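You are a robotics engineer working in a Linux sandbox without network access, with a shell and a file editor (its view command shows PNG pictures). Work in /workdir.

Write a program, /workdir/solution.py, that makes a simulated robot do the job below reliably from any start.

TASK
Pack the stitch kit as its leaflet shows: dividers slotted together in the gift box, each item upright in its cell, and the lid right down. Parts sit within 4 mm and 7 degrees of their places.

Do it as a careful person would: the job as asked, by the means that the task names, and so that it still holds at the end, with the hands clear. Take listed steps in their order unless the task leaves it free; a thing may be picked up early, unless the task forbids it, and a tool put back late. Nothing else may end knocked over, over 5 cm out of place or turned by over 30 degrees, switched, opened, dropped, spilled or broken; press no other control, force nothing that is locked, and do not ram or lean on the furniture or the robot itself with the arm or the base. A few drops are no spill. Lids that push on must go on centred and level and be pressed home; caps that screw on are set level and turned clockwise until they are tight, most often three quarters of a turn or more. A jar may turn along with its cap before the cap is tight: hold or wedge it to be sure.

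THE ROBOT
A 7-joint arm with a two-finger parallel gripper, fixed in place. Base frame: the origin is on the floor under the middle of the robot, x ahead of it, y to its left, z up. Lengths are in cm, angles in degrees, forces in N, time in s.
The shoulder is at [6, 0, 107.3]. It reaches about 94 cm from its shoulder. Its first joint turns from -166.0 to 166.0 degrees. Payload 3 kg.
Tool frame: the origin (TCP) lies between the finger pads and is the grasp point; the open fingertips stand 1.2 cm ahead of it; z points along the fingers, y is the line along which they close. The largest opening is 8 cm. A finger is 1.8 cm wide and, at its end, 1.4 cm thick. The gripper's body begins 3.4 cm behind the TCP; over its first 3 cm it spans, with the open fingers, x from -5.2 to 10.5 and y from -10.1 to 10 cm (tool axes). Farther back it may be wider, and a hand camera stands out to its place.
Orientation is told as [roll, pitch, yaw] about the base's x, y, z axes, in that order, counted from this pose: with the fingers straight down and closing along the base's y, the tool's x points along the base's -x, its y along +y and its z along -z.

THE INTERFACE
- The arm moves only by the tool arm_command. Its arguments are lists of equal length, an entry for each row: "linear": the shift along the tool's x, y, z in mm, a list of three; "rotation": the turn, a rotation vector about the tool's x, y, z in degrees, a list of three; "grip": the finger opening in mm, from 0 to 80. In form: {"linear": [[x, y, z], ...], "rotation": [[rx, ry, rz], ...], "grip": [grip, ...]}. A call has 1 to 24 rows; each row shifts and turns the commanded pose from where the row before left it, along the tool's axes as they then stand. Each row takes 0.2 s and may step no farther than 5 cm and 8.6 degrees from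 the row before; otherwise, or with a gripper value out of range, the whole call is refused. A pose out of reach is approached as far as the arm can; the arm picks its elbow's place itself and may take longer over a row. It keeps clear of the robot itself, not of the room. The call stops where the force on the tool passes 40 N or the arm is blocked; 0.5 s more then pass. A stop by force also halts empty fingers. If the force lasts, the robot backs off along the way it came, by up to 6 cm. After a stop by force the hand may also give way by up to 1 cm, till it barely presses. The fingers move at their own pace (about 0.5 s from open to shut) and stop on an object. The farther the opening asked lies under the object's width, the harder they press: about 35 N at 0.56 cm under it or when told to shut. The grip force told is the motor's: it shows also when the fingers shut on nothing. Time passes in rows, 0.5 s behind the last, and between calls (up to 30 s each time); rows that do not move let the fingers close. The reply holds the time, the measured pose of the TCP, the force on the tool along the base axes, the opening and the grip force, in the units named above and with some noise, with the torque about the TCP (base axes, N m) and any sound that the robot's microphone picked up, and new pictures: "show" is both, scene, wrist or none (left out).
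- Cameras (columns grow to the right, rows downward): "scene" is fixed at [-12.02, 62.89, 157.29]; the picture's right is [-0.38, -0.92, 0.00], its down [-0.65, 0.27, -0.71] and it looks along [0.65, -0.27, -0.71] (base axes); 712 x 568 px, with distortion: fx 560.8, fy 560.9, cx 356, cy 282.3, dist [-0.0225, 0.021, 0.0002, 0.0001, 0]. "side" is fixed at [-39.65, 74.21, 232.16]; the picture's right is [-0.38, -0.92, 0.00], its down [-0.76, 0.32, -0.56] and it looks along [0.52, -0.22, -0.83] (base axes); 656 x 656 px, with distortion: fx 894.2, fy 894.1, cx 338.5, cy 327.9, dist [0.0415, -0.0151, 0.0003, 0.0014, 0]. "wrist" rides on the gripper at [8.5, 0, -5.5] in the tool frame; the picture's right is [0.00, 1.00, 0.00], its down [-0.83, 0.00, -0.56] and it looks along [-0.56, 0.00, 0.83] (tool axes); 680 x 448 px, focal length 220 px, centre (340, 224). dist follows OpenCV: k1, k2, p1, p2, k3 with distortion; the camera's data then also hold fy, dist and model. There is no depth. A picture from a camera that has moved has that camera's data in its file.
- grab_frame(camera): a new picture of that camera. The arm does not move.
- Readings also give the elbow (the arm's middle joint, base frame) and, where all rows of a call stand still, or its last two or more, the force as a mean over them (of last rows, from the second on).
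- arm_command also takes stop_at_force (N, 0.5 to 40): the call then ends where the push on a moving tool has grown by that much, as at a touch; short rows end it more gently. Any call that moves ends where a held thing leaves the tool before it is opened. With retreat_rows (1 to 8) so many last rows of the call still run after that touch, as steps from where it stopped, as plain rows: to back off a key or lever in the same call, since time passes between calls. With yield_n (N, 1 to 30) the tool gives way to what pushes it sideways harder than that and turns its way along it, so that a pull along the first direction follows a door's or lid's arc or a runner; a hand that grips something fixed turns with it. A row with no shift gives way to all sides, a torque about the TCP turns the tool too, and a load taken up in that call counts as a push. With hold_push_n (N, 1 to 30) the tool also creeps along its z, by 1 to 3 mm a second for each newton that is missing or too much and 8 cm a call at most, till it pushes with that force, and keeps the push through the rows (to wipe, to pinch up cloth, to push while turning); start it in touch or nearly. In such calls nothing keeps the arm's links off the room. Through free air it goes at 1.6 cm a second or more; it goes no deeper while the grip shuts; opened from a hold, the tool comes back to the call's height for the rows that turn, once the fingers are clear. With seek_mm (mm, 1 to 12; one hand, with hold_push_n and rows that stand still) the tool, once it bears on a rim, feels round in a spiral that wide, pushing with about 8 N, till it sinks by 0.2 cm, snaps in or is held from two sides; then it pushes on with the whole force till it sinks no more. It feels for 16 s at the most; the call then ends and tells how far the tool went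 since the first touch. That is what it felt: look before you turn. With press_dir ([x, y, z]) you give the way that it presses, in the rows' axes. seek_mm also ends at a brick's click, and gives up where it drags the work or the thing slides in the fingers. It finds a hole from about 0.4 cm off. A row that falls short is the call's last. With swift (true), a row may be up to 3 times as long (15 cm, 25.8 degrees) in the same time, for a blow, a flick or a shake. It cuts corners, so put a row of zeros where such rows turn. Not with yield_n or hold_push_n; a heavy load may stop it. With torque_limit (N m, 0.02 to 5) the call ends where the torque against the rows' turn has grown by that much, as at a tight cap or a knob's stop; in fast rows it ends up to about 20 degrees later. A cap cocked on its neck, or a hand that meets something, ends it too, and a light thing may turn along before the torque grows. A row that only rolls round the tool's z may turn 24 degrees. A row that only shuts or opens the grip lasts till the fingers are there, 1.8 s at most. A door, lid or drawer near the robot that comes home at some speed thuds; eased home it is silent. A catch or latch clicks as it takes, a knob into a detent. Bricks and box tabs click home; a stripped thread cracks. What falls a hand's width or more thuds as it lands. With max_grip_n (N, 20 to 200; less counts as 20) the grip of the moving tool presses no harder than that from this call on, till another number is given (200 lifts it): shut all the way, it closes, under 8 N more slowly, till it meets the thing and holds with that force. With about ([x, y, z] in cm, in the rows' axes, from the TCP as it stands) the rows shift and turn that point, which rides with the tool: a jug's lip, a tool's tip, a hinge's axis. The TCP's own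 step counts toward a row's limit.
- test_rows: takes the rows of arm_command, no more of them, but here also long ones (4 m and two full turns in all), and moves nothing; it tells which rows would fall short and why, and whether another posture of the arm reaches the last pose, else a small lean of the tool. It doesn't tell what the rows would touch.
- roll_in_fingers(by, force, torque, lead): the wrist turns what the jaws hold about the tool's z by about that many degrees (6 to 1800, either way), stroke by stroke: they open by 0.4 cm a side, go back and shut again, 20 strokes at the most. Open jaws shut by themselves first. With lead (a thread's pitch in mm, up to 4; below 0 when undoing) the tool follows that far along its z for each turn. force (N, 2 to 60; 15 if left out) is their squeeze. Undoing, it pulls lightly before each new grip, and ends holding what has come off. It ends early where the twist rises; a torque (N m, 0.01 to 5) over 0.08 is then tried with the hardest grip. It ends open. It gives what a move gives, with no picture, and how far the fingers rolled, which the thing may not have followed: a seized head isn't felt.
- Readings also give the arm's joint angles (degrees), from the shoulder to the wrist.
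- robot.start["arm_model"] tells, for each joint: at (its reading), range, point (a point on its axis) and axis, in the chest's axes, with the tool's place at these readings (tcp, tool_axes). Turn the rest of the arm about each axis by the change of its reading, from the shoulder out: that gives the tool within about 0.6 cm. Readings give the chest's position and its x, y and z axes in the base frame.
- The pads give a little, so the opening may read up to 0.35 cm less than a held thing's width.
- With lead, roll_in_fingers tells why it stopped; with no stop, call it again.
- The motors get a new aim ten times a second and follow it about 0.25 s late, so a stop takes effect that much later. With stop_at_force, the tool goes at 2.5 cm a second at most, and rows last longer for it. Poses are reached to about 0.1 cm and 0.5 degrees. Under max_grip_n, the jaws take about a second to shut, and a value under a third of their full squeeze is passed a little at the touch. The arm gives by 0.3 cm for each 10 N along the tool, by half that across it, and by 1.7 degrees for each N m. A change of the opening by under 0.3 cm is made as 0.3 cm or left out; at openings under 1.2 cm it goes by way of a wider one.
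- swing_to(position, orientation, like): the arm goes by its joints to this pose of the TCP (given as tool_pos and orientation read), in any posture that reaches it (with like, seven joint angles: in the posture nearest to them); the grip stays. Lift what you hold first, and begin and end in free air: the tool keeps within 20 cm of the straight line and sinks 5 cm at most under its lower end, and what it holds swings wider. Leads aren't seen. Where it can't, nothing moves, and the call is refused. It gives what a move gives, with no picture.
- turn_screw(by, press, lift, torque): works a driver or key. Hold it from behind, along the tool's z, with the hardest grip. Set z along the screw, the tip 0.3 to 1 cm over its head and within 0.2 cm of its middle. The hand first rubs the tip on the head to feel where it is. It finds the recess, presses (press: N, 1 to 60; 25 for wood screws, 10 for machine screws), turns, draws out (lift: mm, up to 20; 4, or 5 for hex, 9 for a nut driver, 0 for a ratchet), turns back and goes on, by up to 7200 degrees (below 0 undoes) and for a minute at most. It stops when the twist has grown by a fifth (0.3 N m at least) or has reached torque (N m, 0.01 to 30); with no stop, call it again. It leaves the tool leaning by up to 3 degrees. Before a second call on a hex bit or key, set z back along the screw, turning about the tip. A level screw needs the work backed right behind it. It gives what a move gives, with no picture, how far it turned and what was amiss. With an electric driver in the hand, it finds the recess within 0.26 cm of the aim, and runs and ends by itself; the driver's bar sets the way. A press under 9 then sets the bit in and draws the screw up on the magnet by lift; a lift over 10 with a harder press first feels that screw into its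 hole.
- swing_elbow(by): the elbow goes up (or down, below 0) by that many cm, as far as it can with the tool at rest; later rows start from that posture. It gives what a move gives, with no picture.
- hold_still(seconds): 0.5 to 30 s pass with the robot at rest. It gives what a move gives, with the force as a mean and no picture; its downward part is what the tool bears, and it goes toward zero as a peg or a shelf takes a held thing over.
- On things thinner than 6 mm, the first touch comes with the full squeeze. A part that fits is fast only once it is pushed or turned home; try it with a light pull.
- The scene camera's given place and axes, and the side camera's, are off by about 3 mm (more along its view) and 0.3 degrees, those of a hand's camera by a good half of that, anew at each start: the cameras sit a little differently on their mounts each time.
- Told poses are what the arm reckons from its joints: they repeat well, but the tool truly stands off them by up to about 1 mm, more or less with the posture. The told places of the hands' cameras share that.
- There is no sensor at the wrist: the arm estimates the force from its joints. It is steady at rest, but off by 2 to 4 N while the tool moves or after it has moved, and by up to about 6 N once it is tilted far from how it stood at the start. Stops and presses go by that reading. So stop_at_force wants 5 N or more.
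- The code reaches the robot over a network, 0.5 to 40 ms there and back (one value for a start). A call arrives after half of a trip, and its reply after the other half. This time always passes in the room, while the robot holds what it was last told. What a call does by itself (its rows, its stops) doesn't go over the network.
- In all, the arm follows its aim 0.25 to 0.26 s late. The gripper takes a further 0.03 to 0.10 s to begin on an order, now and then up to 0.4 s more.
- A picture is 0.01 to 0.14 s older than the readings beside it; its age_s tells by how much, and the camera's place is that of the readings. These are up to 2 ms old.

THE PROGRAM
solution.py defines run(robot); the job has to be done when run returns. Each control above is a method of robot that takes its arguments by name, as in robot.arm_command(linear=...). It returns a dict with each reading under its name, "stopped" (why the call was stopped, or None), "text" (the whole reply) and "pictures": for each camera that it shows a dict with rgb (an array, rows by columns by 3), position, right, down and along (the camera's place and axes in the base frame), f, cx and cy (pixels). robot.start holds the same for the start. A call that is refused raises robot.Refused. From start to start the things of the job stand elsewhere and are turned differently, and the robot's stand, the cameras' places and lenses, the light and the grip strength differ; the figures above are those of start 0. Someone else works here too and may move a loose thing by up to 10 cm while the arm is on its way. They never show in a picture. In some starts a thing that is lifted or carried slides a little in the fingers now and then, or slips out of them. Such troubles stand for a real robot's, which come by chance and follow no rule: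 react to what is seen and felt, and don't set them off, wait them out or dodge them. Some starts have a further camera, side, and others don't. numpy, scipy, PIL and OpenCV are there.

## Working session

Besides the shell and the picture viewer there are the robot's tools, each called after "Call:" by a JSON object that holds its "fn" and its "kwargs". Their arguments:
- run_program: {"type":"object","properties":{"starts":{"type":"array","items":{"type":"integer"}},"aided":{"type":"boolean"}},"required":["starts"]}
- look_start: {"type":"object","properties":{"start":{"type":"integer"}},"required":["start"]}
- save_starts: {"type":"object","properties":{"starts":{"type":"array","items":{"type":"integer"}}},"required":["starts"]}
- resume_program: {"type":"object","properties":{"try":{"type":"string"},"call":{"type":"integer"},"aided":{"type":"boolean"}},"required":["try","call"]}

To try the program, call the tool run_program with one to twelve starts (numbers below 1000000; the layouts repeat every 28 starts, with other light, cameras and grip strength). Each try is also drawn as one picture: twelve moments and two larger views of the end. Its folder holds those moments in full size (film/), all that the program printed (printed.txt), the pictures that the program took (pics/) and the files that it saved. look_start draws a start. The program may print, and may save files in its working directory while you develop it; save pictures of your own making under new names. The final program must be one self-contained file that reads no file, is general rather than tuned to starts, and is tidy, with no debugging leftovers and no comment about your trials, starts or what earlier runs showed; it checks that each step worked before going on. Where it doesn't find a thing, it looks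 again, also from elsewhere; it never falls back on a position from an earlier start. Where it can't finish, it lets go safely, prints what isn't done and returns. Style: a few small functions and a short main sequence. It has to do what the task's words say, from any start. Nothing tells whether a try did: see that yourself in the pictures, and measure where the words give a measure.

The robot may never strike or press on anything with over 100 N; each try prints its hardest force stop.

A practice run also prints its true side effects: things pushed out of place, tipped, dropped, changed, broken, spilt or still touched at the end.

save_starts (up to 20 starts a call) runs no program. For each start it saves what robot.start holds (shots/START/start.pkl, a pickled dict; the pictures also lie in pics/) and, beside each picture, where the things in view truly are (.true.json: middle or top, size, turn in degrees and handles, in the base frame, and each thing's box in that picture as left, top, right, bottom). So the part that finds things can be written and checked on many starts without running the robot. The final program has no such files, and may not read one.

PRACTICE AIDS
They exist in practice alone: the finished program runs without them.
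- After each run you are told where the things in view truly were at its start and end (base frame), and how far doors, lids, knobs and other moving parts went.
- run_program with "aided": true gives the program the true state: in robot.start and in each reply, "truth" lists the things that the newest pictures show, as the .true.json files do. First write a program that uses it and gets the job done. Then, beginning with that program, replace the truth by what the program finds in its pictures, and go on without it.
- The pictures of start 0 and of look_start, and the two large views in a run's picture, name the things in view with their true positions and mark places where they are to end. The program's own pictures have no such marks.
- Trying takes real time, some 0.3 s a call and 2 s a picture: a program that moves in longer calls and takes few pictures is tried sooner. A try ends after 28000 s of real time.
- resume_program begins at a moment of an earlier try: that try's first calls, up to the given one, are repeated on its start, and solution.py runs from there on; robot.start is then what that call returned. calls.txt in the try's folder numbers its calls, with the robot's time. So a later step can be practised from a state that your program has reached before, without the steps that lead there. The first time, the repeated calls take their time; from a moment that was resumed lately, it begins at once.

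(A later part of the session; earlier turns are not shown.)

```bash
cd /workdir && cat src/30_view.py src/40_bench.py
```

```text
# ---------------------------------------------------------------- pictures: colours and edges

# hue, its tolerance, least and most saturation, least and most brightness
COLOURS = {"red": (0, 5, 0.65, 1, 0.15, 1), "orange": (26, 12, 0.48, 1, 0.35, 1), "brown": (33, 9, 0.5, 1, 0.15, 1),
           "wood": (26, 12, 0.16, 0.45, 0.4, 1), "brass": (44, 14, 0.4, 1, 0.12, 1),
           "yellow": (50, 12, 0.45, 1, 0.3, 1), "green": (116, 16, 0.27, 1, 0.12, 1),
           "teal": (168, 32, 0.14, 0.55, 0.12, 1), "blue": (223, 10, 0.45, 1, 0.12, 1),
           "purple": (278, 20, 0.33, 1, 0.12, 1), "pink": (330, 21, 0.3, 0.72, 0.25, 1),
           "black": (0, 180, 0, 1, 0, 0.25), "white": (0, 180, 0, 0.15, 0.75, 1), "cream": (0, 180, 0, 0.6, 0.2, 1),
           "pale": (0, 180, 0, 0.2, 0.35, 1), "steel": (0, 180, 0, 0.35, 0, 1), "ribbon": (324, 30, 0.2, 0.8, 0.25, 1),
           "lit brown": (51, 14, 0.29, 1, 0.75, 1)}


class View:
    """One picture with the place of its camera. free tells for each pixel how far the sight is unobstructed."""

    def __init__(self, picture, camera=None, gains=None):
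        self.rgb = np.asarray(picture["rgb"], np.float32)
        self.camera = told_camera(picture) if camera is None else camera
        self.eye = spot(self.camera)
        self.focal = np.array([picture["f"], picture.get("fy", picture["f"])])
        self.centre = np.array([picture["cx"], picture["cy"]]) - 0.5
        self.radial = picture.get("dist", (0, 0))[:2]
        self.free = np.zeros(self.rgb.shape[:2], np.float32)
        self.free[2:-2, 2:-2] = 300
        self.balance(grey_gains(self.palest()) if gains is None else gains)

    def project(self, points):
        ahead = local(self.camera, points)
        flat = ahead[..., :2] / np.maximum(ahead[..., 2:], 0.01)
        if any(self.radial):
            square = np.minimum((flat ** 2).sum(-1, keepdims=True), 1)
            flat = flat * (1 + square * (self.radial[0] + square * self.radial[1]))
        return flat * self.focal + self.centre

    def shows(self, points):
        """The pixels of some points, and whether the points are in plain sight."""
        pixels = self.project(points)
        return pixels, sample(self.free, pixels) > norm(points - self.eye, axis=-1) + 0.1

    def covered(self, points, margin):
        """The rows and columns of the pixels that a convex thing covers."""
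        mask, points = np.zeros(self.free.shape, np.uint8), points[local(self.camera, points)[:, 2] > 0.1]
        if len(points):
            hull = cv2.convexHull(np.clip(self.project(points), -5000, 5000).round().astype(np.int32))
            cv2.polylines(cv2.fillConvexPoly(mask, hull, 1), [hull], True, 1, 2 * margin)
        return np.nonzero(mask)

    def without(self, parts, wholly=False):
        """The same picture, with what lies on or behind some parts left out; wholly, also what lies before them."""
        view = copy.copy(self)
        view.free = self.free.copy()
        for part in parts:
            for (offset, half), hull in zip(part.solids, part.hulls()):
                rows, columns = self.covered(apply(part.pose, hull), 1)
                camera, half = inv(part.pose @ offset) @ self.camera, np.array([half[0], *half][-3:])
                rays = np.insert((np.column_stack([columns, rows]) - self.centre) / self.focal, 2, 1, axis=1)
                rays = unit(rays @ camera[:3, :3].T) + 1e-9
                entry = ((-half * np.sign(rays) - spot(camera)) / rays).max(1)
                farthest = norm(apply(part.pose, hull) - self.eye, axis=1).max()
                free = 0 if wholly else np.minimum(entry, farthest)
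                view.free[rows, columns] = np.minimum(view.free[rows, columns], free)
        return view

    def balance(self, gains):
        balanced = np.minimum(cv2.GaussianBlur(self.rgb, (3, 3), 0.6) * np.float32(gains) / 255, 1)
        self.hsv, self.maps = cv2.split(cv2.cvtColor(balanced, cv2.COLOR_RGB2HSV)), {}
        self.glare = np.clip(10 * np.sort(balanced)[..., 1] - 9, 0, 1)

    def palest(self):
        """The colours of the palest pixels that are not overexposed."""
        colours = self.rgb[self.rgb.max(2) < 250]
        return colours[colours.min(1) >= np.percentile(colours.min(1), 90)]

    def colours_at(self, points):
        pixels, seen = self.shows(points)
        return sample(self.rgb, pixels)[seen]

    def colour(self, name):
        """For each pixel, how well it has a colour, from 0 to 1; allows for colours paling in full light."""
        if name.startswith("not "):
            return 1 - self.colour(name[4:])
        if name == "edge" and name not in self.maps:
            slopes = [cv2.Sobel(self.hsv[2] ** 0.5, -1, *order) for order in ((1, 0), (0, 1))]
            self.maps[name] = cv2.GaussianBlur(np.clip(6 * np.hypot(*slopes) - 0.4, 0, 1), (3, 3), 0)
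        if name not in self.maps:
            (hue, saturation, value), (middle, tolerance, *limits) = self.hsv, COLOURS[name]
            unpaled = saturation * (1 + 1.5 * self.glare) + (name == "brown") * 0.5 * np.maximum(value - 0.7, 0)
            misses = [(np.abs((hue - middle + 180) % 360 - 180) - tolerance) / 80,
                      limits[0] - unpaled, saturation - limits[1], limits[2] - value, value - limits[3]]
            self.maps[name] = np.clip(1 - 10 * np.max(misses, axis=0), self.colour("lit brown") if name == "brown" else 0, 1)
        return self.maps[name]


def grey_gains(colours):
    """The gains for red, green and blue that make most of these colours grey."""
    typical = np.median(colours, axis=0)
    return np.clip(typical.max() / typical, 1, 1.5)


def told_camera(picture):
    camera = shift(*picture["position"])
    axes = np.transpose([picture["right"], picture["down"], picture["along"]])
    camera[:3, :3] = Rotation.from_matrix(axes).as_matrix()
    return camera


def sample(image, pixels):
    """Bilinear values of an image at pixel places; zero outside it."""
    flat = np.clip(pixels, -9, 9999).reshape(-1, 1, 2).astype(np.float32)
    parts = [cv2.remap(image, flat[i:i + 30000], None, cv2.INTER_LINEAR) for i in range(0, len(flat), 30000)]
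    return np.concatenate(parts or [[]]).reshape(pixels.shape[:-1] + image.shape[2:])


def coloured(views, colour, points):
    """Those of the points at or beside which a colour shows in most of the pictures that see them, the surest first."""
    votes = 0
    for view in views:
        pixels, seen = view.shows(points)
        votes = votes + seen * (sample(cv2.dilate(view.colour(colour), np.ones((7, 7))), pixels) - 0.45)
    return points[np.argsort(-votes)[:(votes > 0).sum()]]


def likeness(views, part, poses):
    """How well the pictures' colours bear out each of the poses, from 0 to 1."""
    if len(poses) > 2000:
        return np.concatenate([likeness(views, part, some) for some in np.array_split(poses, 2)])
    shares = []
    for colour, skin in part.skin:
        points, normals = apply(poses, skin[:, 0]), skin[:, 1] @ np.swapaxes(poses[:, :3, :3], 1, 2)
        weight, match = 0.2, 0.14
        for view in views:
            pixels, seen = view.shows(points)
            facing = np.maximum((unit(view.eye - points) * normals).sum(-1) - 0.1, 0) + (norm(skin[:, 1], axis=1) == 0)
            doubt = 0.15 * facing.sum(1) / len(views)
            weight = weight + (facing * seen).sum(1) + doubt
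            match = match + (facing * seen * sample(view.colour(colour), pixels)).sum(1) + 0.25 * doubt
        shares.append(match / weight)
    return np.prod([np.ones(len(poses)), *shares], axis=0) ** (1 / max(len(shares), 1))


def climb(views, part, poses, slack):
    """For each of the poses, that of the best likeness nearby; slack is as for fit."""
    random = np.random.default_rng(0)
    for scale in (1, 0.7, 0.5, 0.3, 0.2):
        steps = np.vstack([np.zeros(6), random.normal(size=(40, 6)) * slack * scale])
        moves = np.tile(np.eye(4), (len(steps), 1, 1))
        moves[:, :3, 3], moves[:, :3, :3] = steps[:, :3], Rotation.from_rotvec(steps[:, 3:], degrees=True).as_matrix()
        scores = likeness(views, part, (poses[:, None] @ moves).reshape(-1, 4, 4)).reshape(len(poses), len(moves))
        poses = poses @ moves[scores.argmax(1)]
    return poses


def likeliest(views, part, poses, count):
    """The few poses that have the best likeness and are not all alike."""
    scores, chosen = likeness(views, part, poses), []
    while len(chosen) < count and scores.max(initial=0) > 0.3:
        chosen.append(scores.argmax())
        difference = np.abs(poses - poses[chosen[-1]])
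        scores[(spot(difference).max(1) < 1) & (difference[:, :3, 2].max(1) < 0.6)] = 0
    return poses[chosen]


def match_edges(view, pose, edges, radius):
    """For each edge sample: the offset to the picture's edge, its weight, and whether it is in view.

    The last result holds the offset's derivatives by a shift and a turn in the part's own axes.
    """
    def at(points):
        return view.project(apply(pose, points))

    points, directions, tints, outward = edges.swapaxes(0, 1)
    pixels, seen = view.shows(apply(pose, points))
    along = unit(at(points + 0.01 * directions) - pixels)
    across = along[:, ::-1] * [-1, 1]
    steps = np.arange(-radius - 1, radius + 1.01, 0.25)
    ray = pixels[:, None] + steps[:, None] * across[:, None]
    profile = sum(sample(view.rgb, ray + k * along[:, None]) for k in (-1, 0, 1)) / 3
    rise, steps = profile[:, 8:] - profile[:, :-8], steps[4:-4]
    side, tinted = np.sign(((at(points + 0.01 * outward) - pixels) * across).sum(1))[:, None], tints.any(1)
    strength = np.where(tinted[:, None], np.maximum(-side * (rise * tints[:, None]).sum(2), 0), norm(rise, axis=2))
    inner = strength[:, 1:-1]
    peaks = np.where((inner >= strength[:, :-2]) & (inner >= strength[:, 2:]), inner, 0)
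    best = np.argmax(np.sqrt(peaks) * np.exp(-0.5 * (steps[1:-1] / radius) ** 2), axis=1)
    peak = peaks[np.arange(len(best)), best]
    crest = np.maximum(strength - 0.7 * peak[:, None], 0) * (np.abs(steps - steps[best + 1, None]) < 1.6)
    offset = crest @ steps / (crest.sum(1) + 1e-9)
    slope = np.transpose([((at(points + 0.001 * axis) - pixels) * across).sum(1) / 0.001 for axis in np.eye(3)])
    weight = np.minimum(peak / np.where(tinted, 16, 28), 1) ** 2 * seen
    return offset, weight, seen, np.hstack([slope, np.radians(np.cross(points, slope))])


def fit(views, part, pose, slack, radii=(6, 4, 3, 2, 2)):
    """Refine a pose till the part's edges lie on the pictures'.

    slack tells how far it may plausibly shift and turn along its own axes.
    Returns a score, which is the share of the edges that were found times the likeness, and the pose.
    """
    stiffness, moved = 1 / (np.square(slack) + 1e-6), np.zeros(6)
    edges = [part.edges(local(pose, view.eye)) for view in views]
    for radius in radii:
        found = [match_edges(view, pose, some, radius) for view, some in zip(views, edges)]
        offset, weight, seen, slope = (np.concatenate(column) for column in zip(*found))
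        step = np.zeros(6)
        for scale in (1.0, 0.5, 0.3, 0.3):
            trust = slope.T * weight / (1 + ((offset - slope @ step) / (scale * radius)) ** 2)
            step = np.linalg.solve(trust @ slope + np.diag(stiffness), trust @ offset - stiffness * moved)
        moved += step
        pose = pose @ shift(*step[:3]) @ turn(step[3:])
    agreement = weight * np.exp(-0.5 * (offset - slope @ step) ** 2)
    share = agreement.sum() / max(seen.sum(), 0.5 * len(seen) / len(views))
    return share * likeness(views, part, pose[None])[0], pose


def best(results, edge=1.0):
    """The best of some pairs of score and pose; the others must beat the first by a factor."""
    first, *others = results
    other = max(others, key=lambda result: result[0], default=first)
    return other if other[0] > edge * first[0] else first


def refit(views, part, pose, slack):
    """The fit from the pose, or a clearly better one from beside it."""
    nudges = [shift(*way * axis) for axis, free in zip(np.eye(3), slack) if free > 0.3 for way in (-0.8, -0.3, 0.3, 0.8)]
    nudges += [turn(Z, yaw) for yaw in (-5, 5) if slack[5] > 2]
    score, pose = best((fit(views, part, pose @ nudge, slack) for nudge in [np.eye(4), *nudges]), 1.06)
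    return best([(score, pose), *(fit(views, part, pose @ flip, slack) for flip in part.similar if slack[4] > 2)])


def search(views, part, poses, slack, others=()):
    """The best score and pose that can be reached from some rough poses, without taking the place of some others."""
    def vacant(poses):
        return ~np.any([np.zeros(poses.shape[:-2]), *(part.overlaps(poses, other) for other in others)], axis=0)

    poses = climb(views, part, likeliest(views, part, poses[vacant(poses)], 12), slack)
    fits = [fit(views, part, pose, slack) for pose in likeliest(views, part, poses[vacant(poses)], 4)]
    score, pose = best([(0.0, None), *(result for result in fits if vacant(result[1]))])
    return refit(views, part, pose, slack) if score > 0.15 else (score, pose)


# ---------------------------------------------------------------- where the things are

FOUND, SURE = 0.27, 0.5    # the scores from which a thing counts as seen, and as surely seen
# how far a pose may be off, along and about a part's own axes
ON_GROUND = np.array([0.5, 0.5, 0.02, 0, 0, 2.5])
UPRIGHT = np.array([0.4, 0.4, 0.02, 0, 0, 0])
LYING = np.array([0.05, 0.4, 0.4, 12, 0, 0])
FLAT = np.array([0.4, 0.03, 0.4, 0, 4, 0])
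ASKEW = np.array([0.4, 0.4, 0.4, 8, 8, 4])


class Unfinished(Exception):
    """A step of the job cannot be done."""


class Bench:
    """The things on the table, as last seen."""

    def __init__(self):
        self.box, self.lid, self.mat, self.leaflet = Box(), Lid(), Mat(), Leaflet()
        self.dividers, self.items = kit_dividers(), kit_items()
        self.parts = [self.lid, *self.dividers, *self.items]
        self.stands, self.packed = [], []

    def things(self, *but):
        things = [self.mat, self.leaflet, self.box, *self.stands, *self.parts]
        return [thing for thing in things if thing.pose is not None and thing not in but]

    def clearance(self, points, *but):
        """The distance of each point from the nearest thing."""
        return np.min([thing.distance(points) for thing in self.things(*but)], axis=0)

    def seat(self, part):
        return self.box.pose @ part.seat

    def update(self, part, pose):
        """Take a part to be at a pose, or at one that is alike and nearer to how it was.

        A spool first seen lying has toppled off the mat, top first. What is packed goes along with the box.
        """
        before = part.pose
        if before is None:
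            before = min((side for side, _ in self.mat.sides()), key=lambda side: local(side, spot(pose))[1]) @ turn(X, 90)
        poses, axis = pose @ part.alike, 2 if isinstance(part, Item) else 0
        part.pose = poses[np.argmax(poses[:, :3, axis] @ before[:3, axis] + 2 * poses[:, 2, 2])]
        if isinstance(part, Item):
            yaw = heading(part.pose[:3, 2] + 1e-4 * self.box.pose[:3, 1])
            part.pose = shift(*spot(pose)) @ turn(Z, yaw) @ turn(Y, tilt_of(part.pose))
        for inside in self.packed if part is self.box else ():
            inside.pose = part.pose @ inv(before) @ inside.pose

    def in_box(self, points, margin=0):
        return (np.abs(local(self.box.pose, points)[..., :2]) - margin < Box.outer).all(-1)

    def ground(self, points):
        """The points, brought down to the table, the mat or the floor of the box."""
        height = self.mat.pose[2, 3] - Mat.thickness * (self.mat.inset(points) < 0)
        return np.column_stack([points[:, :2], np.where(self.in_box(points), self.box.pose[2, 3] - Box.depth, height)])

    def grid(self, spacing, margin=0):
        """Points on the ground over the mat and a margin round it."""
        return self.ground(apply(self.mat.pose, corners(*(span(-h - margin, h + margin, spacing) for h in self.mat.half), [0])))

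    def spot_box(self, views, around, reach, heights):
        """Search round a point for the box, before the height of the table is known."""
        across = span(-reach, reach, 2.5)
        points = around + corners(across, across, heights)
        points = points[(norm(points - SHOULDER, axis=1) < 95) & (points[:, 0] > -20)]
        score, pose = search(views, self.box, placed(points, yaws(15)), (1, 1, 1, 0, 0, 5))
        if score > FOUND:
            self.box.pose = pose if pose[:3, 1] @ (spot(pose) - SHOULDER) > 0 else pose @ turn(Z, 180)
        return score > FOUND

    def spot_furniture(self, views):
        """Find the mat under the box, and the leaflet behind it."""
        slants = np.array([turn(Z, yaw) for yaw in range(-30, 31, 5)])
        poses = self.box.pose @ placed(corners(span(-12, 12, 1.5), span(-12, 12, 1.5), [-Box.height]), slants[2:-2])
        score, self.mat.pose = search(views, self.mat, poses, (0.6, 0.6, 0, 0, 0, 1.2))
        note("mat", score)
        if score < 0.15:
            raise Unfinished("the mat cannot be seen")
        poses = self.mat.pose @ placed(corners(span(-30, 30, 1.5), span(17, 38, 1), [-Mat.thickness]), slants)
        poses = poses[[likeness(views, self.leaflet, poses).argmax()]]
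        self.leaflet.pose = climb(views, self.leaflet, poses, (1, 0.7, 0, 0, 0, 3))[0]

    def rough_poses(self, views, part):
        """The ways in which a part may rest, the commonest first: poses at which its colour shows, and their slack."""
        square, level = turn(Z, heading(self.mat.pose[:3, 0])), self.mat.pose[2, 3]

        def showing(colour, points, height, turns):
            return placed(coloured(views, colour, points + height * Z)[:40000 // len(turns)], square @ turns)

        if part is self.box:
            points = self.grid(1.5, -2) * (1, 1, 0) + (level + Box.height) * Z
            yield placed(points[norm(points - spot(part.pose), axis=1) < 16], square @ yaws(12)), 1.6 * ON_GROUND
        elif part is self.lid:
            for height, tilt in ((0, 0), (-0.1, 0), (4, 0), (2.5, 25), (2, 10)):
                turns = yaws(10, 360 if tilt else 180) @ turn(X, tilt)
                yield (showing("ribbon", self.grid(1, 4) * (1, 1, 0), level + Lid.height + height, turns),
                       ASKEW if height else ON_GROUND)
        elif isinstance(part, Divider):
            yield showing("brown", self.grid(0.5), 1.5, yaws(15)), ON_GROUND
            yield showing("brown", self.grid(1, 6), 0.15, yaws(15) @ turn(X, 90)), FLAT
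            turns = np.vstack([yaws(15) @ turn(Y, pitch) @ turn(X, roll) for pitch in (-22, 0, 22) for roll in (-45, 0, 45, 90)])
            yield showing("brown", np.vstack([self.grid(1.2, 4) + height * Z for height in range(6)]), 0.5, turns), ASKEW
        else:
            band = dict(part.skin)[part.colour][:, 0, 2].mean()
            yield showing(part.colour, self.grid(0.5, 9), part.half_height + band, shift(z=-band)[None]), UPRIGHT
            lying = turn(Y, part.lying)
            yield showing(part.colour, self.grid(0.7, 9), part.resting(part.lying)[2, 3], yaws(30, 360) @ lying), LYING
            leaning = turn(Z, -90) @ part.resting(28)[None]
            yield np.vstack([side @ placed(corners(span(-half, half, 0.5), (-0.4, -0.9), [-Mat.thickness]), leaning)
                             for side, half in self.mat.sides()]), ASKEW
            in_box = self.grid(0.8)[self.in_box(self.grid(0.8))]
            for height, tilt in ((2.8, 30), (4.4, 10), (4.4, 90)):
                yield showing(part.colour, in_box, height, yaws(45, 360) @ turn(Y, tilt)), ASKEW

    def find(self, views, part):
        """Search for a part in all the ways in which it may rest; returns the score and the pose."""
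        found, others = (0.0, None), [other for other in self.things(part) if type(other) is type(part)]
        views = self.apart(views, part)
        if isinstance(part, Divider):
            views = [view.without(others, wholly=True) for view in views]
        for poses, slack in self.rough_poses(views, part):
            odds = 0.85 if slack is ASKEW else 1
            if found[0] > 0.7 * odds:
                break
            score, pose = search(views, part, poses, slack, others)
            found = best([found, (odds * score, pose)])
        return found

    def slack(self, part):
        """In which ways a part's pose can be off, as it rests."""
        sunk = apply(part.pose, part.hulls()[0])[:, 2].min() - self.ground(spot(part.pose)[None])[0, 2]
        if part is self.box or abs(sunk) < 0.25 and tilt_of(part.pose) < 0.5:
            return UPRIGHT if isinstance(part, Item) else ON_GROUND
        if abs(sunk) < 0.25 and abs(tilt_of(part.pose) - part.lying) < 0.5:
            return LYING if isinstance(part, Item) else FLAT
        return ASKEW

    def apart(self, views, part):
        """The pictures without the other things; the walls of the box stay as the background of a divider in it."""
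        walled = isinstance(part, Divider) and part.pose is not None and self.in_box(spot(part.pose))
        others = self.things(part, self.mat, self.box if walled else None)
        if part is self.box:
            others = [other for other in others if other is self.lid]
        return [view.without(others) for view in views]

    def confirm(self, views, part):
        """The score and the pose of a part near where it was."""
        return refit(self.apart(views, part), part, part.pose, self.slack(part))

    def follow(self, views, part):
        """Measure a part again, where it was or wherever it has gone; returns whether it was seen."""
        score, pose = self.confirm(views, part)
        note("follow", part.name, score, pv(inv(part.pose) @ pose))
        if score < SURE or part is self.box or tilt_of(pose) > 0.5:
            score, pose = best([(score, pose), self.find(views, part)], 1.15)
            note("   then", score, pv(inv(part.pose) @ pose))
        seen = score > (FOUND if norm(spot(pose - part.pose)) < 3 else 1.4 * FOUND)
        if seen:
            self.update(part, pose)
        return seen

    def survey(self, views, parts):
        """Search for those of some parts that are not where they were; one that is not seen has no pose."""
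        for part in parts:
            if part.pose is not None:
                score, pose = self.confirm(views, part)
                part.pose = pose if score > SURE else None
        for least in (SURE, FOUND):
            for part in sorted(parts, key=lambda part: part.colour == "steel"):
                score, pose = self.find(views, part) if part.pose is None else (0, None)
                if score > least:
                    note("found", part.name, score, local(self.box.pose, spot(pose)), tilt_of(pose))
                    self.update(part, pose)
```

```bash
cd /workdir && cat src/50_arm.py dev_tail.py mk.sh xp.sh
```

```text
# ---------------------------------------------------------------- the arm

DOWN = turn(Y, 180)
CAMERA_MOUNT = shift(8.5, 0, -5.5) @ turn(Y, -34.22) @ turn(Z, 90)
TIP = 1.2    # the fingertips stand this far ahead of the TCP
FINGER_HULLS = [corners((-0.9, 0.9), (0, 1.4), (-0.55, 1.0)),
                np.vstack([corners((-0.9, 0.9), (0.8, 1.4), [-0.55]), corners((-1.05, 1.05), (1.0, 2.65), [-2.3])]),
                corners((-1.05, 1.05), (0, 2.65), (-3.5, -2.3))]
PALM_HULL = corners((-2, 2), (-10.2, 10.2), (-5, -3.4))
FINGER = np.vstack([corners(span(-0.9, 0.9, 0.3), span(0, 1.4, 0.28), [TIP]),
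                    *(corners(span(-x, x, 0.6), (y - 1.4, y), [z]) for x, y, z in (
                        (0.9, 1.4, 0.6), (0.9, 1.4, 0), (0.9, 1.4, -0.55), (0.95, 1.7, -1), (1, 2, -1.4),
                        (1, 2.3, -1.85), (1.05, 2.65, -2.3), (1.05, 2.65, -3)))])
# the rest of the hand as balls: x, y, z and radius
BALLS = np.vstack([np.insert(points, 3, radius, axis=1) for points, radius in (
    (corners((-1.2, 1.2), span(-9.4, 9.4, 1.2), [-4.4]), 1.1), (corners([0], span(-7.5, 7.5, 2.5), [-7.5]), 3.2),
    (corners((-4.6, -3), span(-3, 3, 1.5), [-4.7]), 0.8), (corners((6, 8, 9.8), (-1.6, 0, 1.6), [-4.8]), 0.8),
    (corners([10], (-1, 1), [-6.5]), 1.5), (corners([0], [0], span(-27, -11, 4)), 5.8))])
WRIST_RADIUS = 7
EASY_REACH, FULL_REACH = 70.7, 71.85    # from the shoulder to the wrist


def hand_points(opening):
    """The hand as balls in the tool frame: their middles and radii."""
    finger = FINGER + opening / 2 * Y
    return np.vstack([finger, finger * (1, -1, 1), BALLS[:, :3]]), np.concatenate([np.zeros(2 * len(finger)), BALLS[:, 3]])


def hand_pose(point, yaw, lean=(0, 0, 0)):
    """The tool pointing down with the camera looking along yaw, then leant by a rotation vector."""
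    return shift(*point) @ turn(lean) @ turn(Z, yaw) @ DOWN


def yaw_and_lean(pose):
    """The inverse of hand_pose, with the yaw in the range over which the wrist turns."""
    lean = swing(-Z, pose[:3, 2])
    middle = heading(spot(pose) - SHOULDER) + 45
    yaw = heading((inv(lean) @ pose @ DOWN)[:3, 0])
    return (yaw - middle + 180) % 360 - 180 + middle, rotation_vector(lean)


def wrist_of(poses):
    """Where the wrist joint is: behind the tool, and beside its axis towards the shoulder."""
    axis = poses[..., :3, 2]
    behind = spot(poses) - 20.7 * axis
    inward = SHOULDER - behind
    return behind + 8.8 * unit(inward - (inward * axis).sum(-1, keepdims=True) * axis)


def in_reach(poses, reach=EASY_REACH):
    """Whether the arm need not stretch too far, nor turn its last joint to the end."""
    axis, across = poses[..., :3, 2], poses[..., :3, 0]
    looking = across[..., 2:] * axis / (axis[..., 2:] - 1.001) - across
    twist = (heading(looking.T) - heading((wrist_of(poses) - SHOULDER).T) - 45 + 180) % 360 - 180
    return (norm(wrist_of(poses) - SHOULDER, axis=-1) < reach) & (np.abs(twist) < 138) & (axis[..., 2] < -0.4)


def path_between(start, goal, step):
    """Poses from start to goal, near enough to each other for one row each."""
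    a, b = (np.hstack([spot(pose), *yaw_and_lean(pose)]) for pose in (start, goal))
    count = int(max(norm((b - a)[:3]) / step, (abs(b[3] - a[3]) + norm((b - a)[4:])) / 8.2)) + 1
    return [hand_pose(p[:3], p[3], p[4:]) for p in np.linspace(a, b, count + 1)[1:]]


def backed(hand, distance):
    """The hand drawn back upward, along its pads."""
    return shift(*distance * unit(Z - hand[2, 1] * hand[:3, 1])) @ hand


class Arm:
    """Moves the tool to poses in the base frame and takes calibrated wrist pictures."""

    def __init__(self, robot):
        self.robot, self.grip, self.mount, self.gains = robot, 8.0, CAMERA_MOUNT, None
        self.read(robot.start)
        self.aim = self.pose
        self.bias = spot(self.pose - told_camera(robot.start["pictures"]["wrist"]) @ inv(CAMERA_MOUNT))

    def read(self, reply):
        self.reply, self.width = reply, reply["gripper_width"]
        self.pose = shift(*reply["tool_pos"])
        self.pose[:3, :3] = Rotation.from_euler("xyz", reply["orientation"], degrees=True).as_matrix() @ DOWN[:3, :3]

    def move(self, *goals, grip=None, step=4.5, rest=0, show="none", **options):
        """Go through the goals; returns whether the last was reached without a stop."""
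        self.grip = self.grip if grip is None else float(np.clip(grip, 0, 8))
        poses = [self.aim]
        for goal in goals:
            poses += path_between(poses[-1], goal, step)
        rows = [inv(a) @ b for a, b in zip(poses, poses[1:])] + [np.eye(4)] * rest
        for first in range(0, len(rows), 24):
            chunk = rows[first:first + 24]
            self.read(self.robot.arm_command(
                linear=[(10 * spot(row)).tolist() for row in chunk],
                rotation=[rotation_vector(row).tolist() for row in chunk], grip=[10 * self.grip] * len(chunk),
                show=show if first + 24 >= len(rows) else "none", **options))
            if self.reply["stopped"] or any(key.startswith("out of reach") for key in self.reply):
                self.aim = self.pose
                return False
        self.aim = poses[-1]
        return True

        self.move(grip=opening, rest=3)

    def trim(self, goal, step=1.0, **options):
        """Go to a goal nearby, making up for half of what the tool stands off its aim; the rest is passing friction."""
        off = inv(self.aim) @ self.pose
        self.aim = self.aim @ shift(*spot(off) / 2) @ turn(rotation_vector(off), 0.5)
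        return self.move(goal, step=step, rest=2, **options)

    def touch(self, goal, force=8, heights=(0,)):
        """Go slowly to some heights over a goal in turn and stop at a touch; returns how far the tool is above it."""
        for height in heights:
            if not self.trim(shift(z=height) @ goal, 0.4, stop_at_force=force):
                break
        return self.pose[2, 3] - goal[2, 3]

    def look(self, *goals, grip=None):
        """Go through the goals, come to rest and take a wrist picture."""
        self.move(*goals, grip=grip, rest=2, show="wrist")
        if "wrist" not in (self.reply.get("pictures") or {}):
            self.move(rest=1, show="wrist")
        picture = self.reply["pictures"]["wrist"]
        self.pose = shift(*self.bias) @ told_camera(picture) @ inv(CAMERA_MOUNT)
        view = View(picture, self.pose @ self.mount, self.gains)
        fingers = [(hull + self.width / 2 * Y) * (1, side, 1) for hull in FINGER_HULLS for side in (-1, 1)]
        for hull in [PALM_HULL, *fingers]:
            view.free[view.covered(apply(self.pose, hull), 4)] = 0
        return view

    def calibrate(self):
        """Find how the camera sits on the hand from where the open pads show; returns whether they showed well."""
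        self.move(grip=8, rest=3, show="wrist")
        view = View(self.reply["pictures"]["wrist"], CAMERA_MOUNT)
        score, seen_at = fit([view], Pads(self.width), np.eye(4), (0.3, 0.3, 0.3, 0.1, 0.1, 0.15), (12, 9, 6, 4, 3, 2, 2))
        note("calibrated", score, pv(seen_at))
        self.mount = inv(seen_at) @ CAMERA_MOUNT
        return score > 0.85


import pickle as _pk, builtins as _bi
_notes=[]
def note(*a):
    _notes.append(f"[{len(_L.log)-1}] "+" ".join(np.array2string(x,precision=2,suppress_small=True) if isinstance(x,np.ndarray) else f"{x:.2f}" if isinstance(x,(float,np.floating)) else str(x) for x in a))
class _Log:
    def __init__(s,robot):
        s._r=robot; s.start=robot.start; s.Refused=robot.Refused; s.log=[]; s._add('start',{},robot.start)
    def _add(s,n,k,r):
        d={a:b for a,b in r.items() if a!='pictures'}
        d['pictures']={c:{a:b for a,b in p.items() if a!='rgb'} for c,p in (r.get('pictures') or {}).items()}
        s.log.append((n,k,d))
        if r.get('stopped'): _notes.append(f"[{len(s.log)-1}] STOP {r['stopped']} F={r.get('ft_force')} z={r.get('tool_pos')}")
        for a,b in r.items():
            if a.startswith('out of reach') or 'sound' in a or 'heard' in a: _notes.append(f"[{len(s.log)-1}] {a}: {b}")
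    def __getattr__(s,n):
        def f(**k):
            r=getattr(s._r,n)(**k); s._add(n,k,r); return r
        return f
def pv(T): return np.r_[T[:3,3],rotation_vector(T)]
_run=run
def run(robot):
    global _L
    _L=_Log(robot)
    try: _run(_L)
    finally:
        _pk.dump(_L.log,open('log.pkl','wb')); open('notes.txt','w').write("\n".join(_notes)+"\n")
#!/bin/bash
cd /workdir; cat src/*.py > final.py; if [ "$1" = final ]; then sed -e '/^ *note(.*)$/d' final.py > solution.py; else cat final.py dev_tail.py > solution.py; fi
#!/bin/bash
# xp.sh file : solution.py = sources + experiment (which defines run) + logging
cd /workdir; cat src/*.py > final.py; cat final.py $1 dev_tail.py > solution.py
```

```bash
cd /workdir && cat src/70_job.py
```

```text
# ---------------------------------------------------------------- the steps of the job

SLANTS = (0, -8, 8, -16, 16)
END_FOR_END = yaws(180, 360)
PUSHING = hand_pose((0, -0.9, TIP - Mat.thickness), 90)    # the fingertips on the table, with their sides at the mat's edge


def look_round(worker):
    """Find the box in the room's cameras, then everything on the bench in the wrist camera."""
    arm, bench = worker.arm, worker.bench
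    room_views = ([View(arm.robot.grab_frame(camera="scene")["pictures"]["scene"])] for _ in range(2))
    own_views = ([arm.look(turn(Z, yaw) @ hand_pose((50, 0, 118), 0))] for yaw in (45, 0, -45, 90))
    if not any(bench.spot_box(views, 80 * Z, 100, [0]) for views in itertools.chain(room_views, own_views)):
        raise Unfinished("the box cannot be found")
    for x in (0, -12, 12):
        arm.move(bench.box.pose @ hand_pose((x, -8, 17), 90, (-20, 0, 0)))
        if arm.calibrate():
            break
    views = worker.survey_views()
    if not bench.spot_box(views, spot(bench.box.pose), 12.5, (-3, 0, 3)):
        raise Unfinished("the box cannot be found")
    beside_box = apply(bench.box.pose, corners((-22, -19, -16, 16), span(-12, 10, 2), [-Box.height]))
    arm.gains = grey_gains(np.concatenate([view.colours_at(beside_box) for view in views]))
    for view in views:
        view.balance(arm.gains)
    bench.spot_furniture(views)
    note("box", pv(bench.box.pose), "mat", pv(inv(bench.box.pose) @ bench.mat.pose), bench.mat.half, "leaflet", pv(inv(bench.box.pose) @ bench.leaflet.pose), arm.gains)
    bench.survey(views, bench.dividers)
    bench.stands = [Stand(divider) for divider in bench.dividers if divider.pose is not None]
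    bench.survey(views, bench.parts)


def inspect(worker, part, slack):
    """Look down at a part's seat and measure the part there; returns its pose in the seat's frame, or None."""
    bench, views = worker.bench, []
    for y in (3 * isinstance(part, Divider), -6):
        views.append(worker.look_down(spot(bench.box.pose @ shift(*spot(part.seat) + y * Y)), 14))
        bench.follow(views, bench.box)
        score, pose = refit(bench.apart(views, part), part, bench.seat(part), slack)
        if score > SURE:
            break
    else:
        score, pose = best([(score, pose), bench.find(views, part)], 1.15)
    note("inspect", part.name, score, pv(inv(bench.seat(part)) @ pose))
    if score < FOUND:
        part.pose = None
        return None
    bench.update(part, pose)
    return inv(bench.seat(part)) @ part.pose


def seats_within_reach(worker, part, hold):
    """The seat of a divider or the lid, either way round, if the hand can bring it there."""
    seats = worker.bench.seat(part) @ END_FOR_END
    rooms = worker.room(seats @ hold.grip, hold.width + 1, part)
    return seats[(rooms > 0) & in_reach(seats @ turn(Z, 22 * isinstance(part, Divider)) @ hold.grip)]


def hand_at_seat(worker, offset):
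    """The hand pose that holds the divider or lid at an offset from its seat, the way round that needs less turning."""
    seats = seats_within_reach(worker, worker.load, worker.hold)
    if not len(seats):
        raise Unfinished("the box is out of reach")
    yaw = yaw_and_lean(worker.arm.aim)[0]
    return min(seats @ offset @ worker.hold.grip, key=lambda hand: abs(yaw_and_lean(hand)[0] - yaw))


def first_hold(worker, part, options, margin, *but):
    """Of some grips and widths, the first that leaves the hand a margin, at whichever end of the part leaves more."""
    for grip, width in options:
        grips = END_FOR_END @ grip
        rooms = worker.room(part.pose @ grips, width + PLAY, *but)
        if rooms.max() > margin and len(seats_within_reach(worker, part, Hold(grip, width))):
            return Hold(grips[rooms.argmax()], width)
    return None


def divider_plan(worker, divider):
    """The long divider is held in the middle, a short one beside its slot; failing that, it is pinched as it lies."""
    def alone(grip, width):
        """Whether nothing else comes between the fingers."""
        jaws = corners((-0.9, 0, 0.9), span(-0.5, 0.5, 0.05) * (width + PLAY), (0, 0.7))
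        return worker.bench.clearance(apply(divider.pose @ grip, jaws), divider).min() > 0

    offsets = (0, 2.6, -2.6) if divider.half_length > 6 else (2.6, -2.6)
    options = [(grip_at((offset, 0, 1.3), slant), divider.thickness) for slant in SLANTS for offset in offsets]
    if tilt_of(divider.pose) < 45 and (hold := first_hold(worker, divider, [o for o in options if alone(*o)], 0.1, divider)):
        return hold
    level = levelling(divider.pose)
    _, width, height = np.ptp(apply(inv(level), divider.hulls()[0]), axis=0) + (0, 0.1, 0)
    tips = -height / 2 if height < 2 else height / 2 - 1.6
    grips = np.array([level @ end @ grip_at((offset, 0, tips + TIP + abs(slant) / 70), slant)
                      for slant in (0, -12, 12, -24, 24) for offset in (0, 1, -1, 2, -2, 3, -3, 4, -4)
                      for end in END_FOR_END])
    grips = grips[[alone(grip, width) for grip in grips]]
    index = worker.first_free(shift(z=0.3) @ divider.pose @ grips, width + PLAY, 0.1, divider)
    note("pinch", index, width)
    return None if index is None else Hold(grips[index], width)


def set_aside(worker):
    """Put the held divider down by the mat's edge; returns the frame of that edge, or None.

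    Held by its edges, it comes to slope down from the mat, top inward. Held by its faces, it is stood on the mat,
    or left to topple if it is upside down.
    """
    bench, divider = worker.bench, worker.load
    rest = inv(levelling(worker.taken_from))
    rest = END_FOR_END[int(rest[1, 2] < 0)] @ rest
    if worker.arm.width > 1:
        rest = shift(0, -0.6, -apply(rest, divider.hulls()[0])[:, 2].min()) @ rest
    else:
        rest = shift(0, 1.5, 1.5) @ turn(X, -15 * (rest[2, 2] < 0)) @ rest
    edges = np.array([side @ shift(x) for side, half in bench.mat.sides()[::2]
                      for x in sorted(span(divider.half_length - half, half - divider.half_length, 2), key=abs)])
    body = corners(span(-divider.half_length, divider.half_length, 1), span(-4, 2, 2), [1])
    edges = edges[bench.clearance(apply(edges, body), divider, bench.mat).min(1) > 1.3]
    edges = edges[worker.room(edges @ PUSHING, 6, bench.mat) > 0.3]
    if worker.put_down(edges @ rest):
        return edges[norm(spot(edges - divider.pose), axis=1).argmin()]
    return None


def stand_up(worker, divider, edge):
    """If a divider slopes down from the mat's edge, push its foot in till it stands against that edge."""
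    arm, bench = worker.arm, worker.bench
    divider.pose = edge @ shift(0, -0.6, -0.1) @ turn(X, -66)
    if not bench.follow([worker.look_down(spot(divider.pose), 14)], divider):
        return
    slope = inv(edge) @ divider.pose
    note("slope", pv(slope), tilt_of(slope))
    if slope[1, 2] < 0.5 or slope[2, 2] < 0.25:
        return
    edge = edge @ shift(slope[0, 3])
    start = edge @ shift(y=slope[1, 3] - 1.7) @ PUSHING
    arm.move(*worker.route(shift(z=1.5) @ start), grip=6, rest=2)
    raised = shift(z=arm.touch(start, 6, [-0.2]) + 0.15)
    arm.trim(raised @ start)
    arm.move(raised @ edge @ shift(y=-0.1) @ PUSHING, step=0.2, stop_at_force=7)
    note("pushed", raised[2, 3], pv(inv(edge) @ arm.pose), arm.reply["ft_force"])
    arm.move(raised @ start, shift(z=4) @ start, step=0.5)
    divider.pose = edge @ shift(0, -0.15, 1.5 - Mat.thickness)


def slot_in(worker):
    """Lower the held divider askew between the walls, square it, and push it down; returns whether it got there."""
    def hand(height, yaw=0):
        return hand_at_seat(worker, shift(z=height) @ turn(Z, yaw))

    def long_stands(view):
        """Measure the long divider under a short one; if it has fallen over, it has to be packed again."""
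        if crossing and bench.follow([view], long) and tilt_of(long.pose) > 20:
            bench.packed.remove(long)
        return not crossing or long in bench.packed

    arm, bench, divider, long = worker.arm, worker.bench, worker.load, worker.bench.dividers[0]
    crossing = divider is not long
    entered, stages = (3.8, (3.2, 2.5, 1.8, 1.1, -0.2)) if crossing else (2.6, (1.3, 0.5, -0.2))
    if not worker.bring(lambda: hand(5.4, 22)) or arm.touch(hand(entered, 22)) > 0.25:
        return False
    view = worker.look_with_load(hand(entered), hand(entered - 0.25))
    if not (worker.box_unmoved(view, 1) and long_stands(view)):
        return False
    aside = crossing * np.clip(local(long.pose, spot(bench.seat(divider)))[1], -0.25, 0.25)
    goal = shift(*-aside * long.pose[:3, 1]) @ hand(0)
    left = arm.touch(goal, 8, stages)
    if 0.25 < left < 3:
        left = arm.touch(goal, 18, [-0.2])
    note("slot", left, aside, pv(inv(goal) @ arm.pose))
    if len(bench.packed) == 1 and not ((view := worker.look_with_load()) and long_stands(view)):
        return False
    return left < 0.4


def back_out(worker):
    """Draw the held divider up out of the box; returns whether it came free. If the box comes too, it is set back."""
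    arm, bench, low = worker.arm, worker.bench, worker.arm.aim
    if bench.in_box(spot(low)) and worker.headroom(low) < -1:
        view = worker.look_with_load(shift(z=2) @ low)
        note("back out", view and bench.confirm([view], bench.box)[0])
        if view and bench.confirm([view], bench.box)[0] < FOUND:
            arm.touch(low, 28, (0, -1.5))
            worker.let_go(1.0)
    arm.move(shift(z=4) @ low, step=1)
    return worker.holding()


def place_divider(worker, divider):
    arm, bench = worker.arm, worker.bench
    if not worker.take(divider, divider_plan):
        return
    if worker.hold.width == divider.thickness and (bench.packed or divider is bench.dividers[0]) and slot_in(worker):
        worker.let_go(1.0)
    elif worker.holding() and back_out(worker):
        by_edges, edge = arm.width > 1, set_aside(worker)
        if by_edges and edge is not None:
            stand_up(worker, divider, edge)


def divider_seated(worker, divider):
    error = inspect(worker, divider, (0.2, 0.2, 0.1, 1, 0.5, 2.5))
    return error is not None and norm(spot(error)) < 0.35 and tilt_of(error) < 5 and abs(error[1, 0]) < 0.07


def release_pose(worker, item, grip):
    """The lowest hand pose over an item's seat at which the fingers can open.

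    None unless the item is held by just its top, as the fingers cannot follow it into its cell.
    """
    if apply(grip, FINGER)[:, 2].min() < item.half_height - 1.25 or grip[2, 2] > -0.95:
        return None
    turns = np.array([turn(Z, yaw - heading(grip[:3, 1])) for yaw in (180, 90, 270, 0)])
    hands = worker.bench.seat(item) @ placed(np.outer(span(0.1, 3, 0.1), Z), turns) @ grip
    index = worker.first_free(hands, item.thickness + 0.8, 0.25, item)
    return None if index is None else hands[index]


def standing_tilt(item, grip):
    """How nearly upright an item that is held so can be set down before the hand meets the ground or lies too flat."""
    points, radii = hand_points(item.thickness + 1.5)
    away = turn(Z, heading(grip[:3, 2]) + 180)
    for tilt in (0, 6, 12, 18, 24):
        pose = item.resting(-tilt) @ inv(away)
        if min(apply(pose @ grip, points)[:, 2] - radii) > 0.35 and (pose @ grip)[2, 2] < -0.44:
            return tilt, pose
    return None, None


def item_grips(worker, item):
    """Pairs of cost and grip: by the top, or else so that the item can be stood on the mat, or at least moved."""
    tilt, small = tilt_of(item.pose), item.radius < 1
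    for slant in SLANTS[:1 if small else None] if tilt < 4 else ():
        grip = grip_at((0, 0, item.half_height + TIP - (0.95 if small else 0.7)), slant)
        if release_pose(worker, item, grip) is not None:
            yield abs(slant) / 4, grip
    for slant, rise, back in itertools.product(range(-132, 133, 6), (0, 0.5, 1), (0, 0.5, 1)):
        grip = grip_at((0, 0, rise * (item.half_height - 0.4)), slant) @ shift(z=-back)
        if abs(abs(slant) - tilt) < 60:
            left = standing_tilt(item, grip)[0]
            yield 10 + (60 + abs(abs(slant) - 90) if left is None else left + abs(slant) / 6) + 3 * (rise + back), grip


def item_plan(worker, item):
    """The grip of least cost that leaves room for the fingers, turned about the item's axis as suits best."""
    spins = yaws(180 if tilt_of(item.pose) > 45 else 15, 360)
    options = sorted(item_grips(worker, item), key=lambda option: option[0])
    least, spin, hold = np.inf, np.eye(4), None
    for reach, (cost, grip) in itertools.product((EASY_REACH, FULL_REACH), options):
        cost += 100 * (reach - EASY_REACH)
        if cost < least:
            hands = item.pose @ spins @ grip
            rooms = worker.room(hands, item.thickness + PLAY, item, reach=reach)
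            index = np.argmax(np.minimum(rooms, 0.6) - 0.05 * hands[:, :2, 0] @ unit(spot(item.pose) - SHOULDER)[:2])
            cost += 40 * max(0.25 - rooms[index], 0)
            if rooms[index] > 0 and cost < least:
                least, spin, hold = cost, spins[index], Hold(grip, item.thickness)
    note("plan", item.name, least)
    item.pose = item.pose @ spin
    return hold


def park(worker):
    """Stand the held item on a free spot of the mat; if the grip does not allow that, lay it there."""
    bench, item = worker.bench, worker.load
    tilt, pose = standing_tilt(item, worker.hold.grip)
    if tilt is None:
        pose = item.resting(item.lying) @ turn(Z, 180 - heading(worker.hold.grip[:3, 2] * (-1, -1, 1)))
    points = bench.grid(2, -6)
    free = np.minimum(bench.clearance(points + 1.5 * Z, item, bench.mat), 8) * ~bench.in_box(points)
    points = points[np.argsort(np.abs(norm(points - SHOULDER, axis=1) - 66) / 10 - free)[:20:2]]
    hand_yaw = yaw_and_lean(pose @ worker.hold.grip)[0]
    ahead = heading(SHOULDER - points[0]) if tilt is None else heading(points[0] - SHOULDER) - hand_yaw
    turns = np.array([turn(Z, ahead + yaw) for yaw in (0, 30, -30, 60, -60, 90, -90, 130, 170)])
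    if worker.put_down(placed(points, turns @ pose)):
        rest = item.resting(item.lying if tilt is None else 0)
        bench.update(item, shift(*bench.ground(spot(item.pose)[None])[0]) @ turn(Z, heading(item.pose[:3, 2])) @ rest)


def drop_in(worker):
    """Lower the held item into its cell as far as the fingers go, and let it down; returns whether it did."""
    arm, item = worker.arm, worker.load

    def hand():
        pose = release_pose(worker, item, worker.hold.grip)
        return worker.raised(arm.aim) if pose is None else pose

    if release_pose(worker, item, worker.hold.grip) is None or not worker.bring(lambda: worker.raised(hand())):
        return False
    arm.trim(worker.raised(hand()))
    short = arm.touch(hand())
    note("drop", item.name, short, pv(inv(worker.bench.seat(item)) @ worker.carried().pose))
    if short < 0.4 and release_pose(worker, item, worker.hold.grip) is not None:
        worker.let_go(0.5)
        return True
    arm.move(worker.raised(arm.aim), step=1)
    return False


def place_item(worker, item):
    if worker.take(item, item_plan) and not drop_in(worker) and worker.holding():
        park(worker)


def item_seated(worker, item):
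    """Whether an item is seen to stand in its cell; one that is off its seat is slid there, by ever longer strokes."""
    for stroke in (1, 1.4, 1.7, 2, 0):
        error = inspect(worker, item, UPRIGHT)
        if error is None or norm(spot(error)) > 1.8 or tilt_of(error) > 7:
            return False
        if norm(spot(error)) < 0.27:
            return True
        if stroke:
            way = stroke * spot(worker.bench.seat(item) - item.pose) * (1, 1, 0)
            worker.slide(worker.pressing_hand(item, item.crest(way) - 0.5 * way, way)[1], way)
    print(f"The {item.name} stands in its cell, but {10 * norm(spot(error)):.1f} mm off its place.")
    return True


def lid_plan(worker, lid):
    """Take the lid by its knot; if it lies too far off for that, lean the hand and take in the near wall too."""
    by_knot = [(grip_at((0, 0, 1.4 + slant / 70), slant), lid.thickness) for slant in (0, 8, 16)]
    by_wall = [(shift(x, -2.66, 1.15) @ turn(X, 15) @ end @ grip_at((0, 0, 0), slant), 7.55)
               for slant in range(0, 33, 8) for x in (0, 0.6, -0.6) for end in END_FOR_END]
    hold = first_hold(worker, lid, by_knot + by_wall, 0.03)
    note("lid plan", hold and pv(hold.grip @ DOWN))
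    return hold


def press_on(worker, aside):
    """Hook one long wall of the held lid over the rim, level the lid and press it; returns whether it went down."""
    def hand(y, z, roll=0):
        return hand_at_seat(worker, shift(aside, y, z) @ turn(X, roll))

    arm = worker.arm
    arm.move(hand(-0.3, 3.5), hand(-0.5, 3, 5), rest=2)
    if arm.touch(hand(-0.5, 1.5, 5), 10, (1, 0)) > 0.25:
        return False
    arm.move(hand(0.05, 1.5, 5), hand(0.15, 1), step=0.2, stop_at_force=10)
    left = arm.touch(hand(0.15, 0), 10, [-0.5])
    note("lid", left, pv(inv(hand(0.15, 0)) @ arm.pose))
    return left < 0.6 and arm.touch(hand(0.15, 0), 22, [-1.5]) < 0.6


def place_lid(worker, lid):
    """Past the held lid the box shows only at a slant, so it is measured from above beforehand."""
    arm, bench, box = worker.arm, worker.bench, worker.bench.box
    bench.follow([worker.look_down(spot(box.pose), 14)], box)
    from_above = box.pose
    if not worker.take(lid, lid_plan):
        return
    for aside in (0, 0.2, -0.2):
        if not worker.bring(lambda: shift(*-15 * box.pose[:3, 1]) @ hand_at_seat(worker, shift(z=3.5))):
            return
        if aside == 0 and norm(spot(box.pose - from_above)) < 0.6:
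            bench.update(box, from_above)
        if press_on(worker, aside):
            worker.let_go(1.2)
            return
        arm.move(shift(z=2.5) @ arm.aim, step=1)
    worker.put_down()


def lid_seated(worker, lid):
    bench = worker.bench
    view = worker.look_down(spot(bench.box.pose @ shift(y=-8)), 16)
    score, lid.pose = best(fit([view], lid, start, ASKEW / 2, (12, 9, 6, 4, 3, 2, 2)) for start in (lid.pose, bench.seat(lid)))
    error = inv(bench.seat(lid)) @ lid.pose
    note("lid on", score, pv(error))
    return score > FOUND and norm(spot(error)) < 1 and error[2, 3] < 0.3 and tilt_of(error) < 1.5


def next_part(bench, parts):
    """The topmost that lies loose in the box; else the first in the order, and of like ones the nearest."""
    loose = [part for part in parts if part.pose is not None and bench.in_box(spot(part.pose), 1)]
    if loose:
        return max(loose, key=lambda part: part.pose[2, 3])
    return min((part for part in parts if part.name == parts[0].name),
               key=lambda part: 0 if part.pose is None else norm(spot(part.pose - bench.box.pose)))


def pack(worker, parts, place, seated):
    """Place some parts, till each has been seen in its seat."""
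    bench, tries = worker.bench, []
    while left := [part for part in parts if part not in bench.packed]:
        part = next_part(bench, left)
        tries.append(part)
        if tries.count(part) > 14:
            raise Unfinished(f"the {part.name} does not go in")
        if part.pose is None:
            worker.look_for(part)
        elif norm(spot(part.pose - bench.seat(part))[:2]) < 1.8 and seated(worker, part):
            bench.packed.append(part)
        elif part.pose is not None:
            place(worker, part)


def run(robot):
    worker = Worker(robot)
    bench = worker.bench
    try:
        look_round(worker)
        pack(worker, bench.dividers, place_divider, divider_seated)
        pack(worker, bench.items, place_item, item_seated)
        pack(worker, [bench.lid], place_lid, lid_seated)
        print("The kit is packed.")
    except Unfinished as trouble:
        if worker.holding():
            worker.put_down()
        print(f"Not finished, as {trouble}. Not packed:", ", ".join(part.name for part in bench.parts if part not in bench.packed))
    worker.arm.move(shift(z=8) @ worker.arm.aim, grip=8)
```

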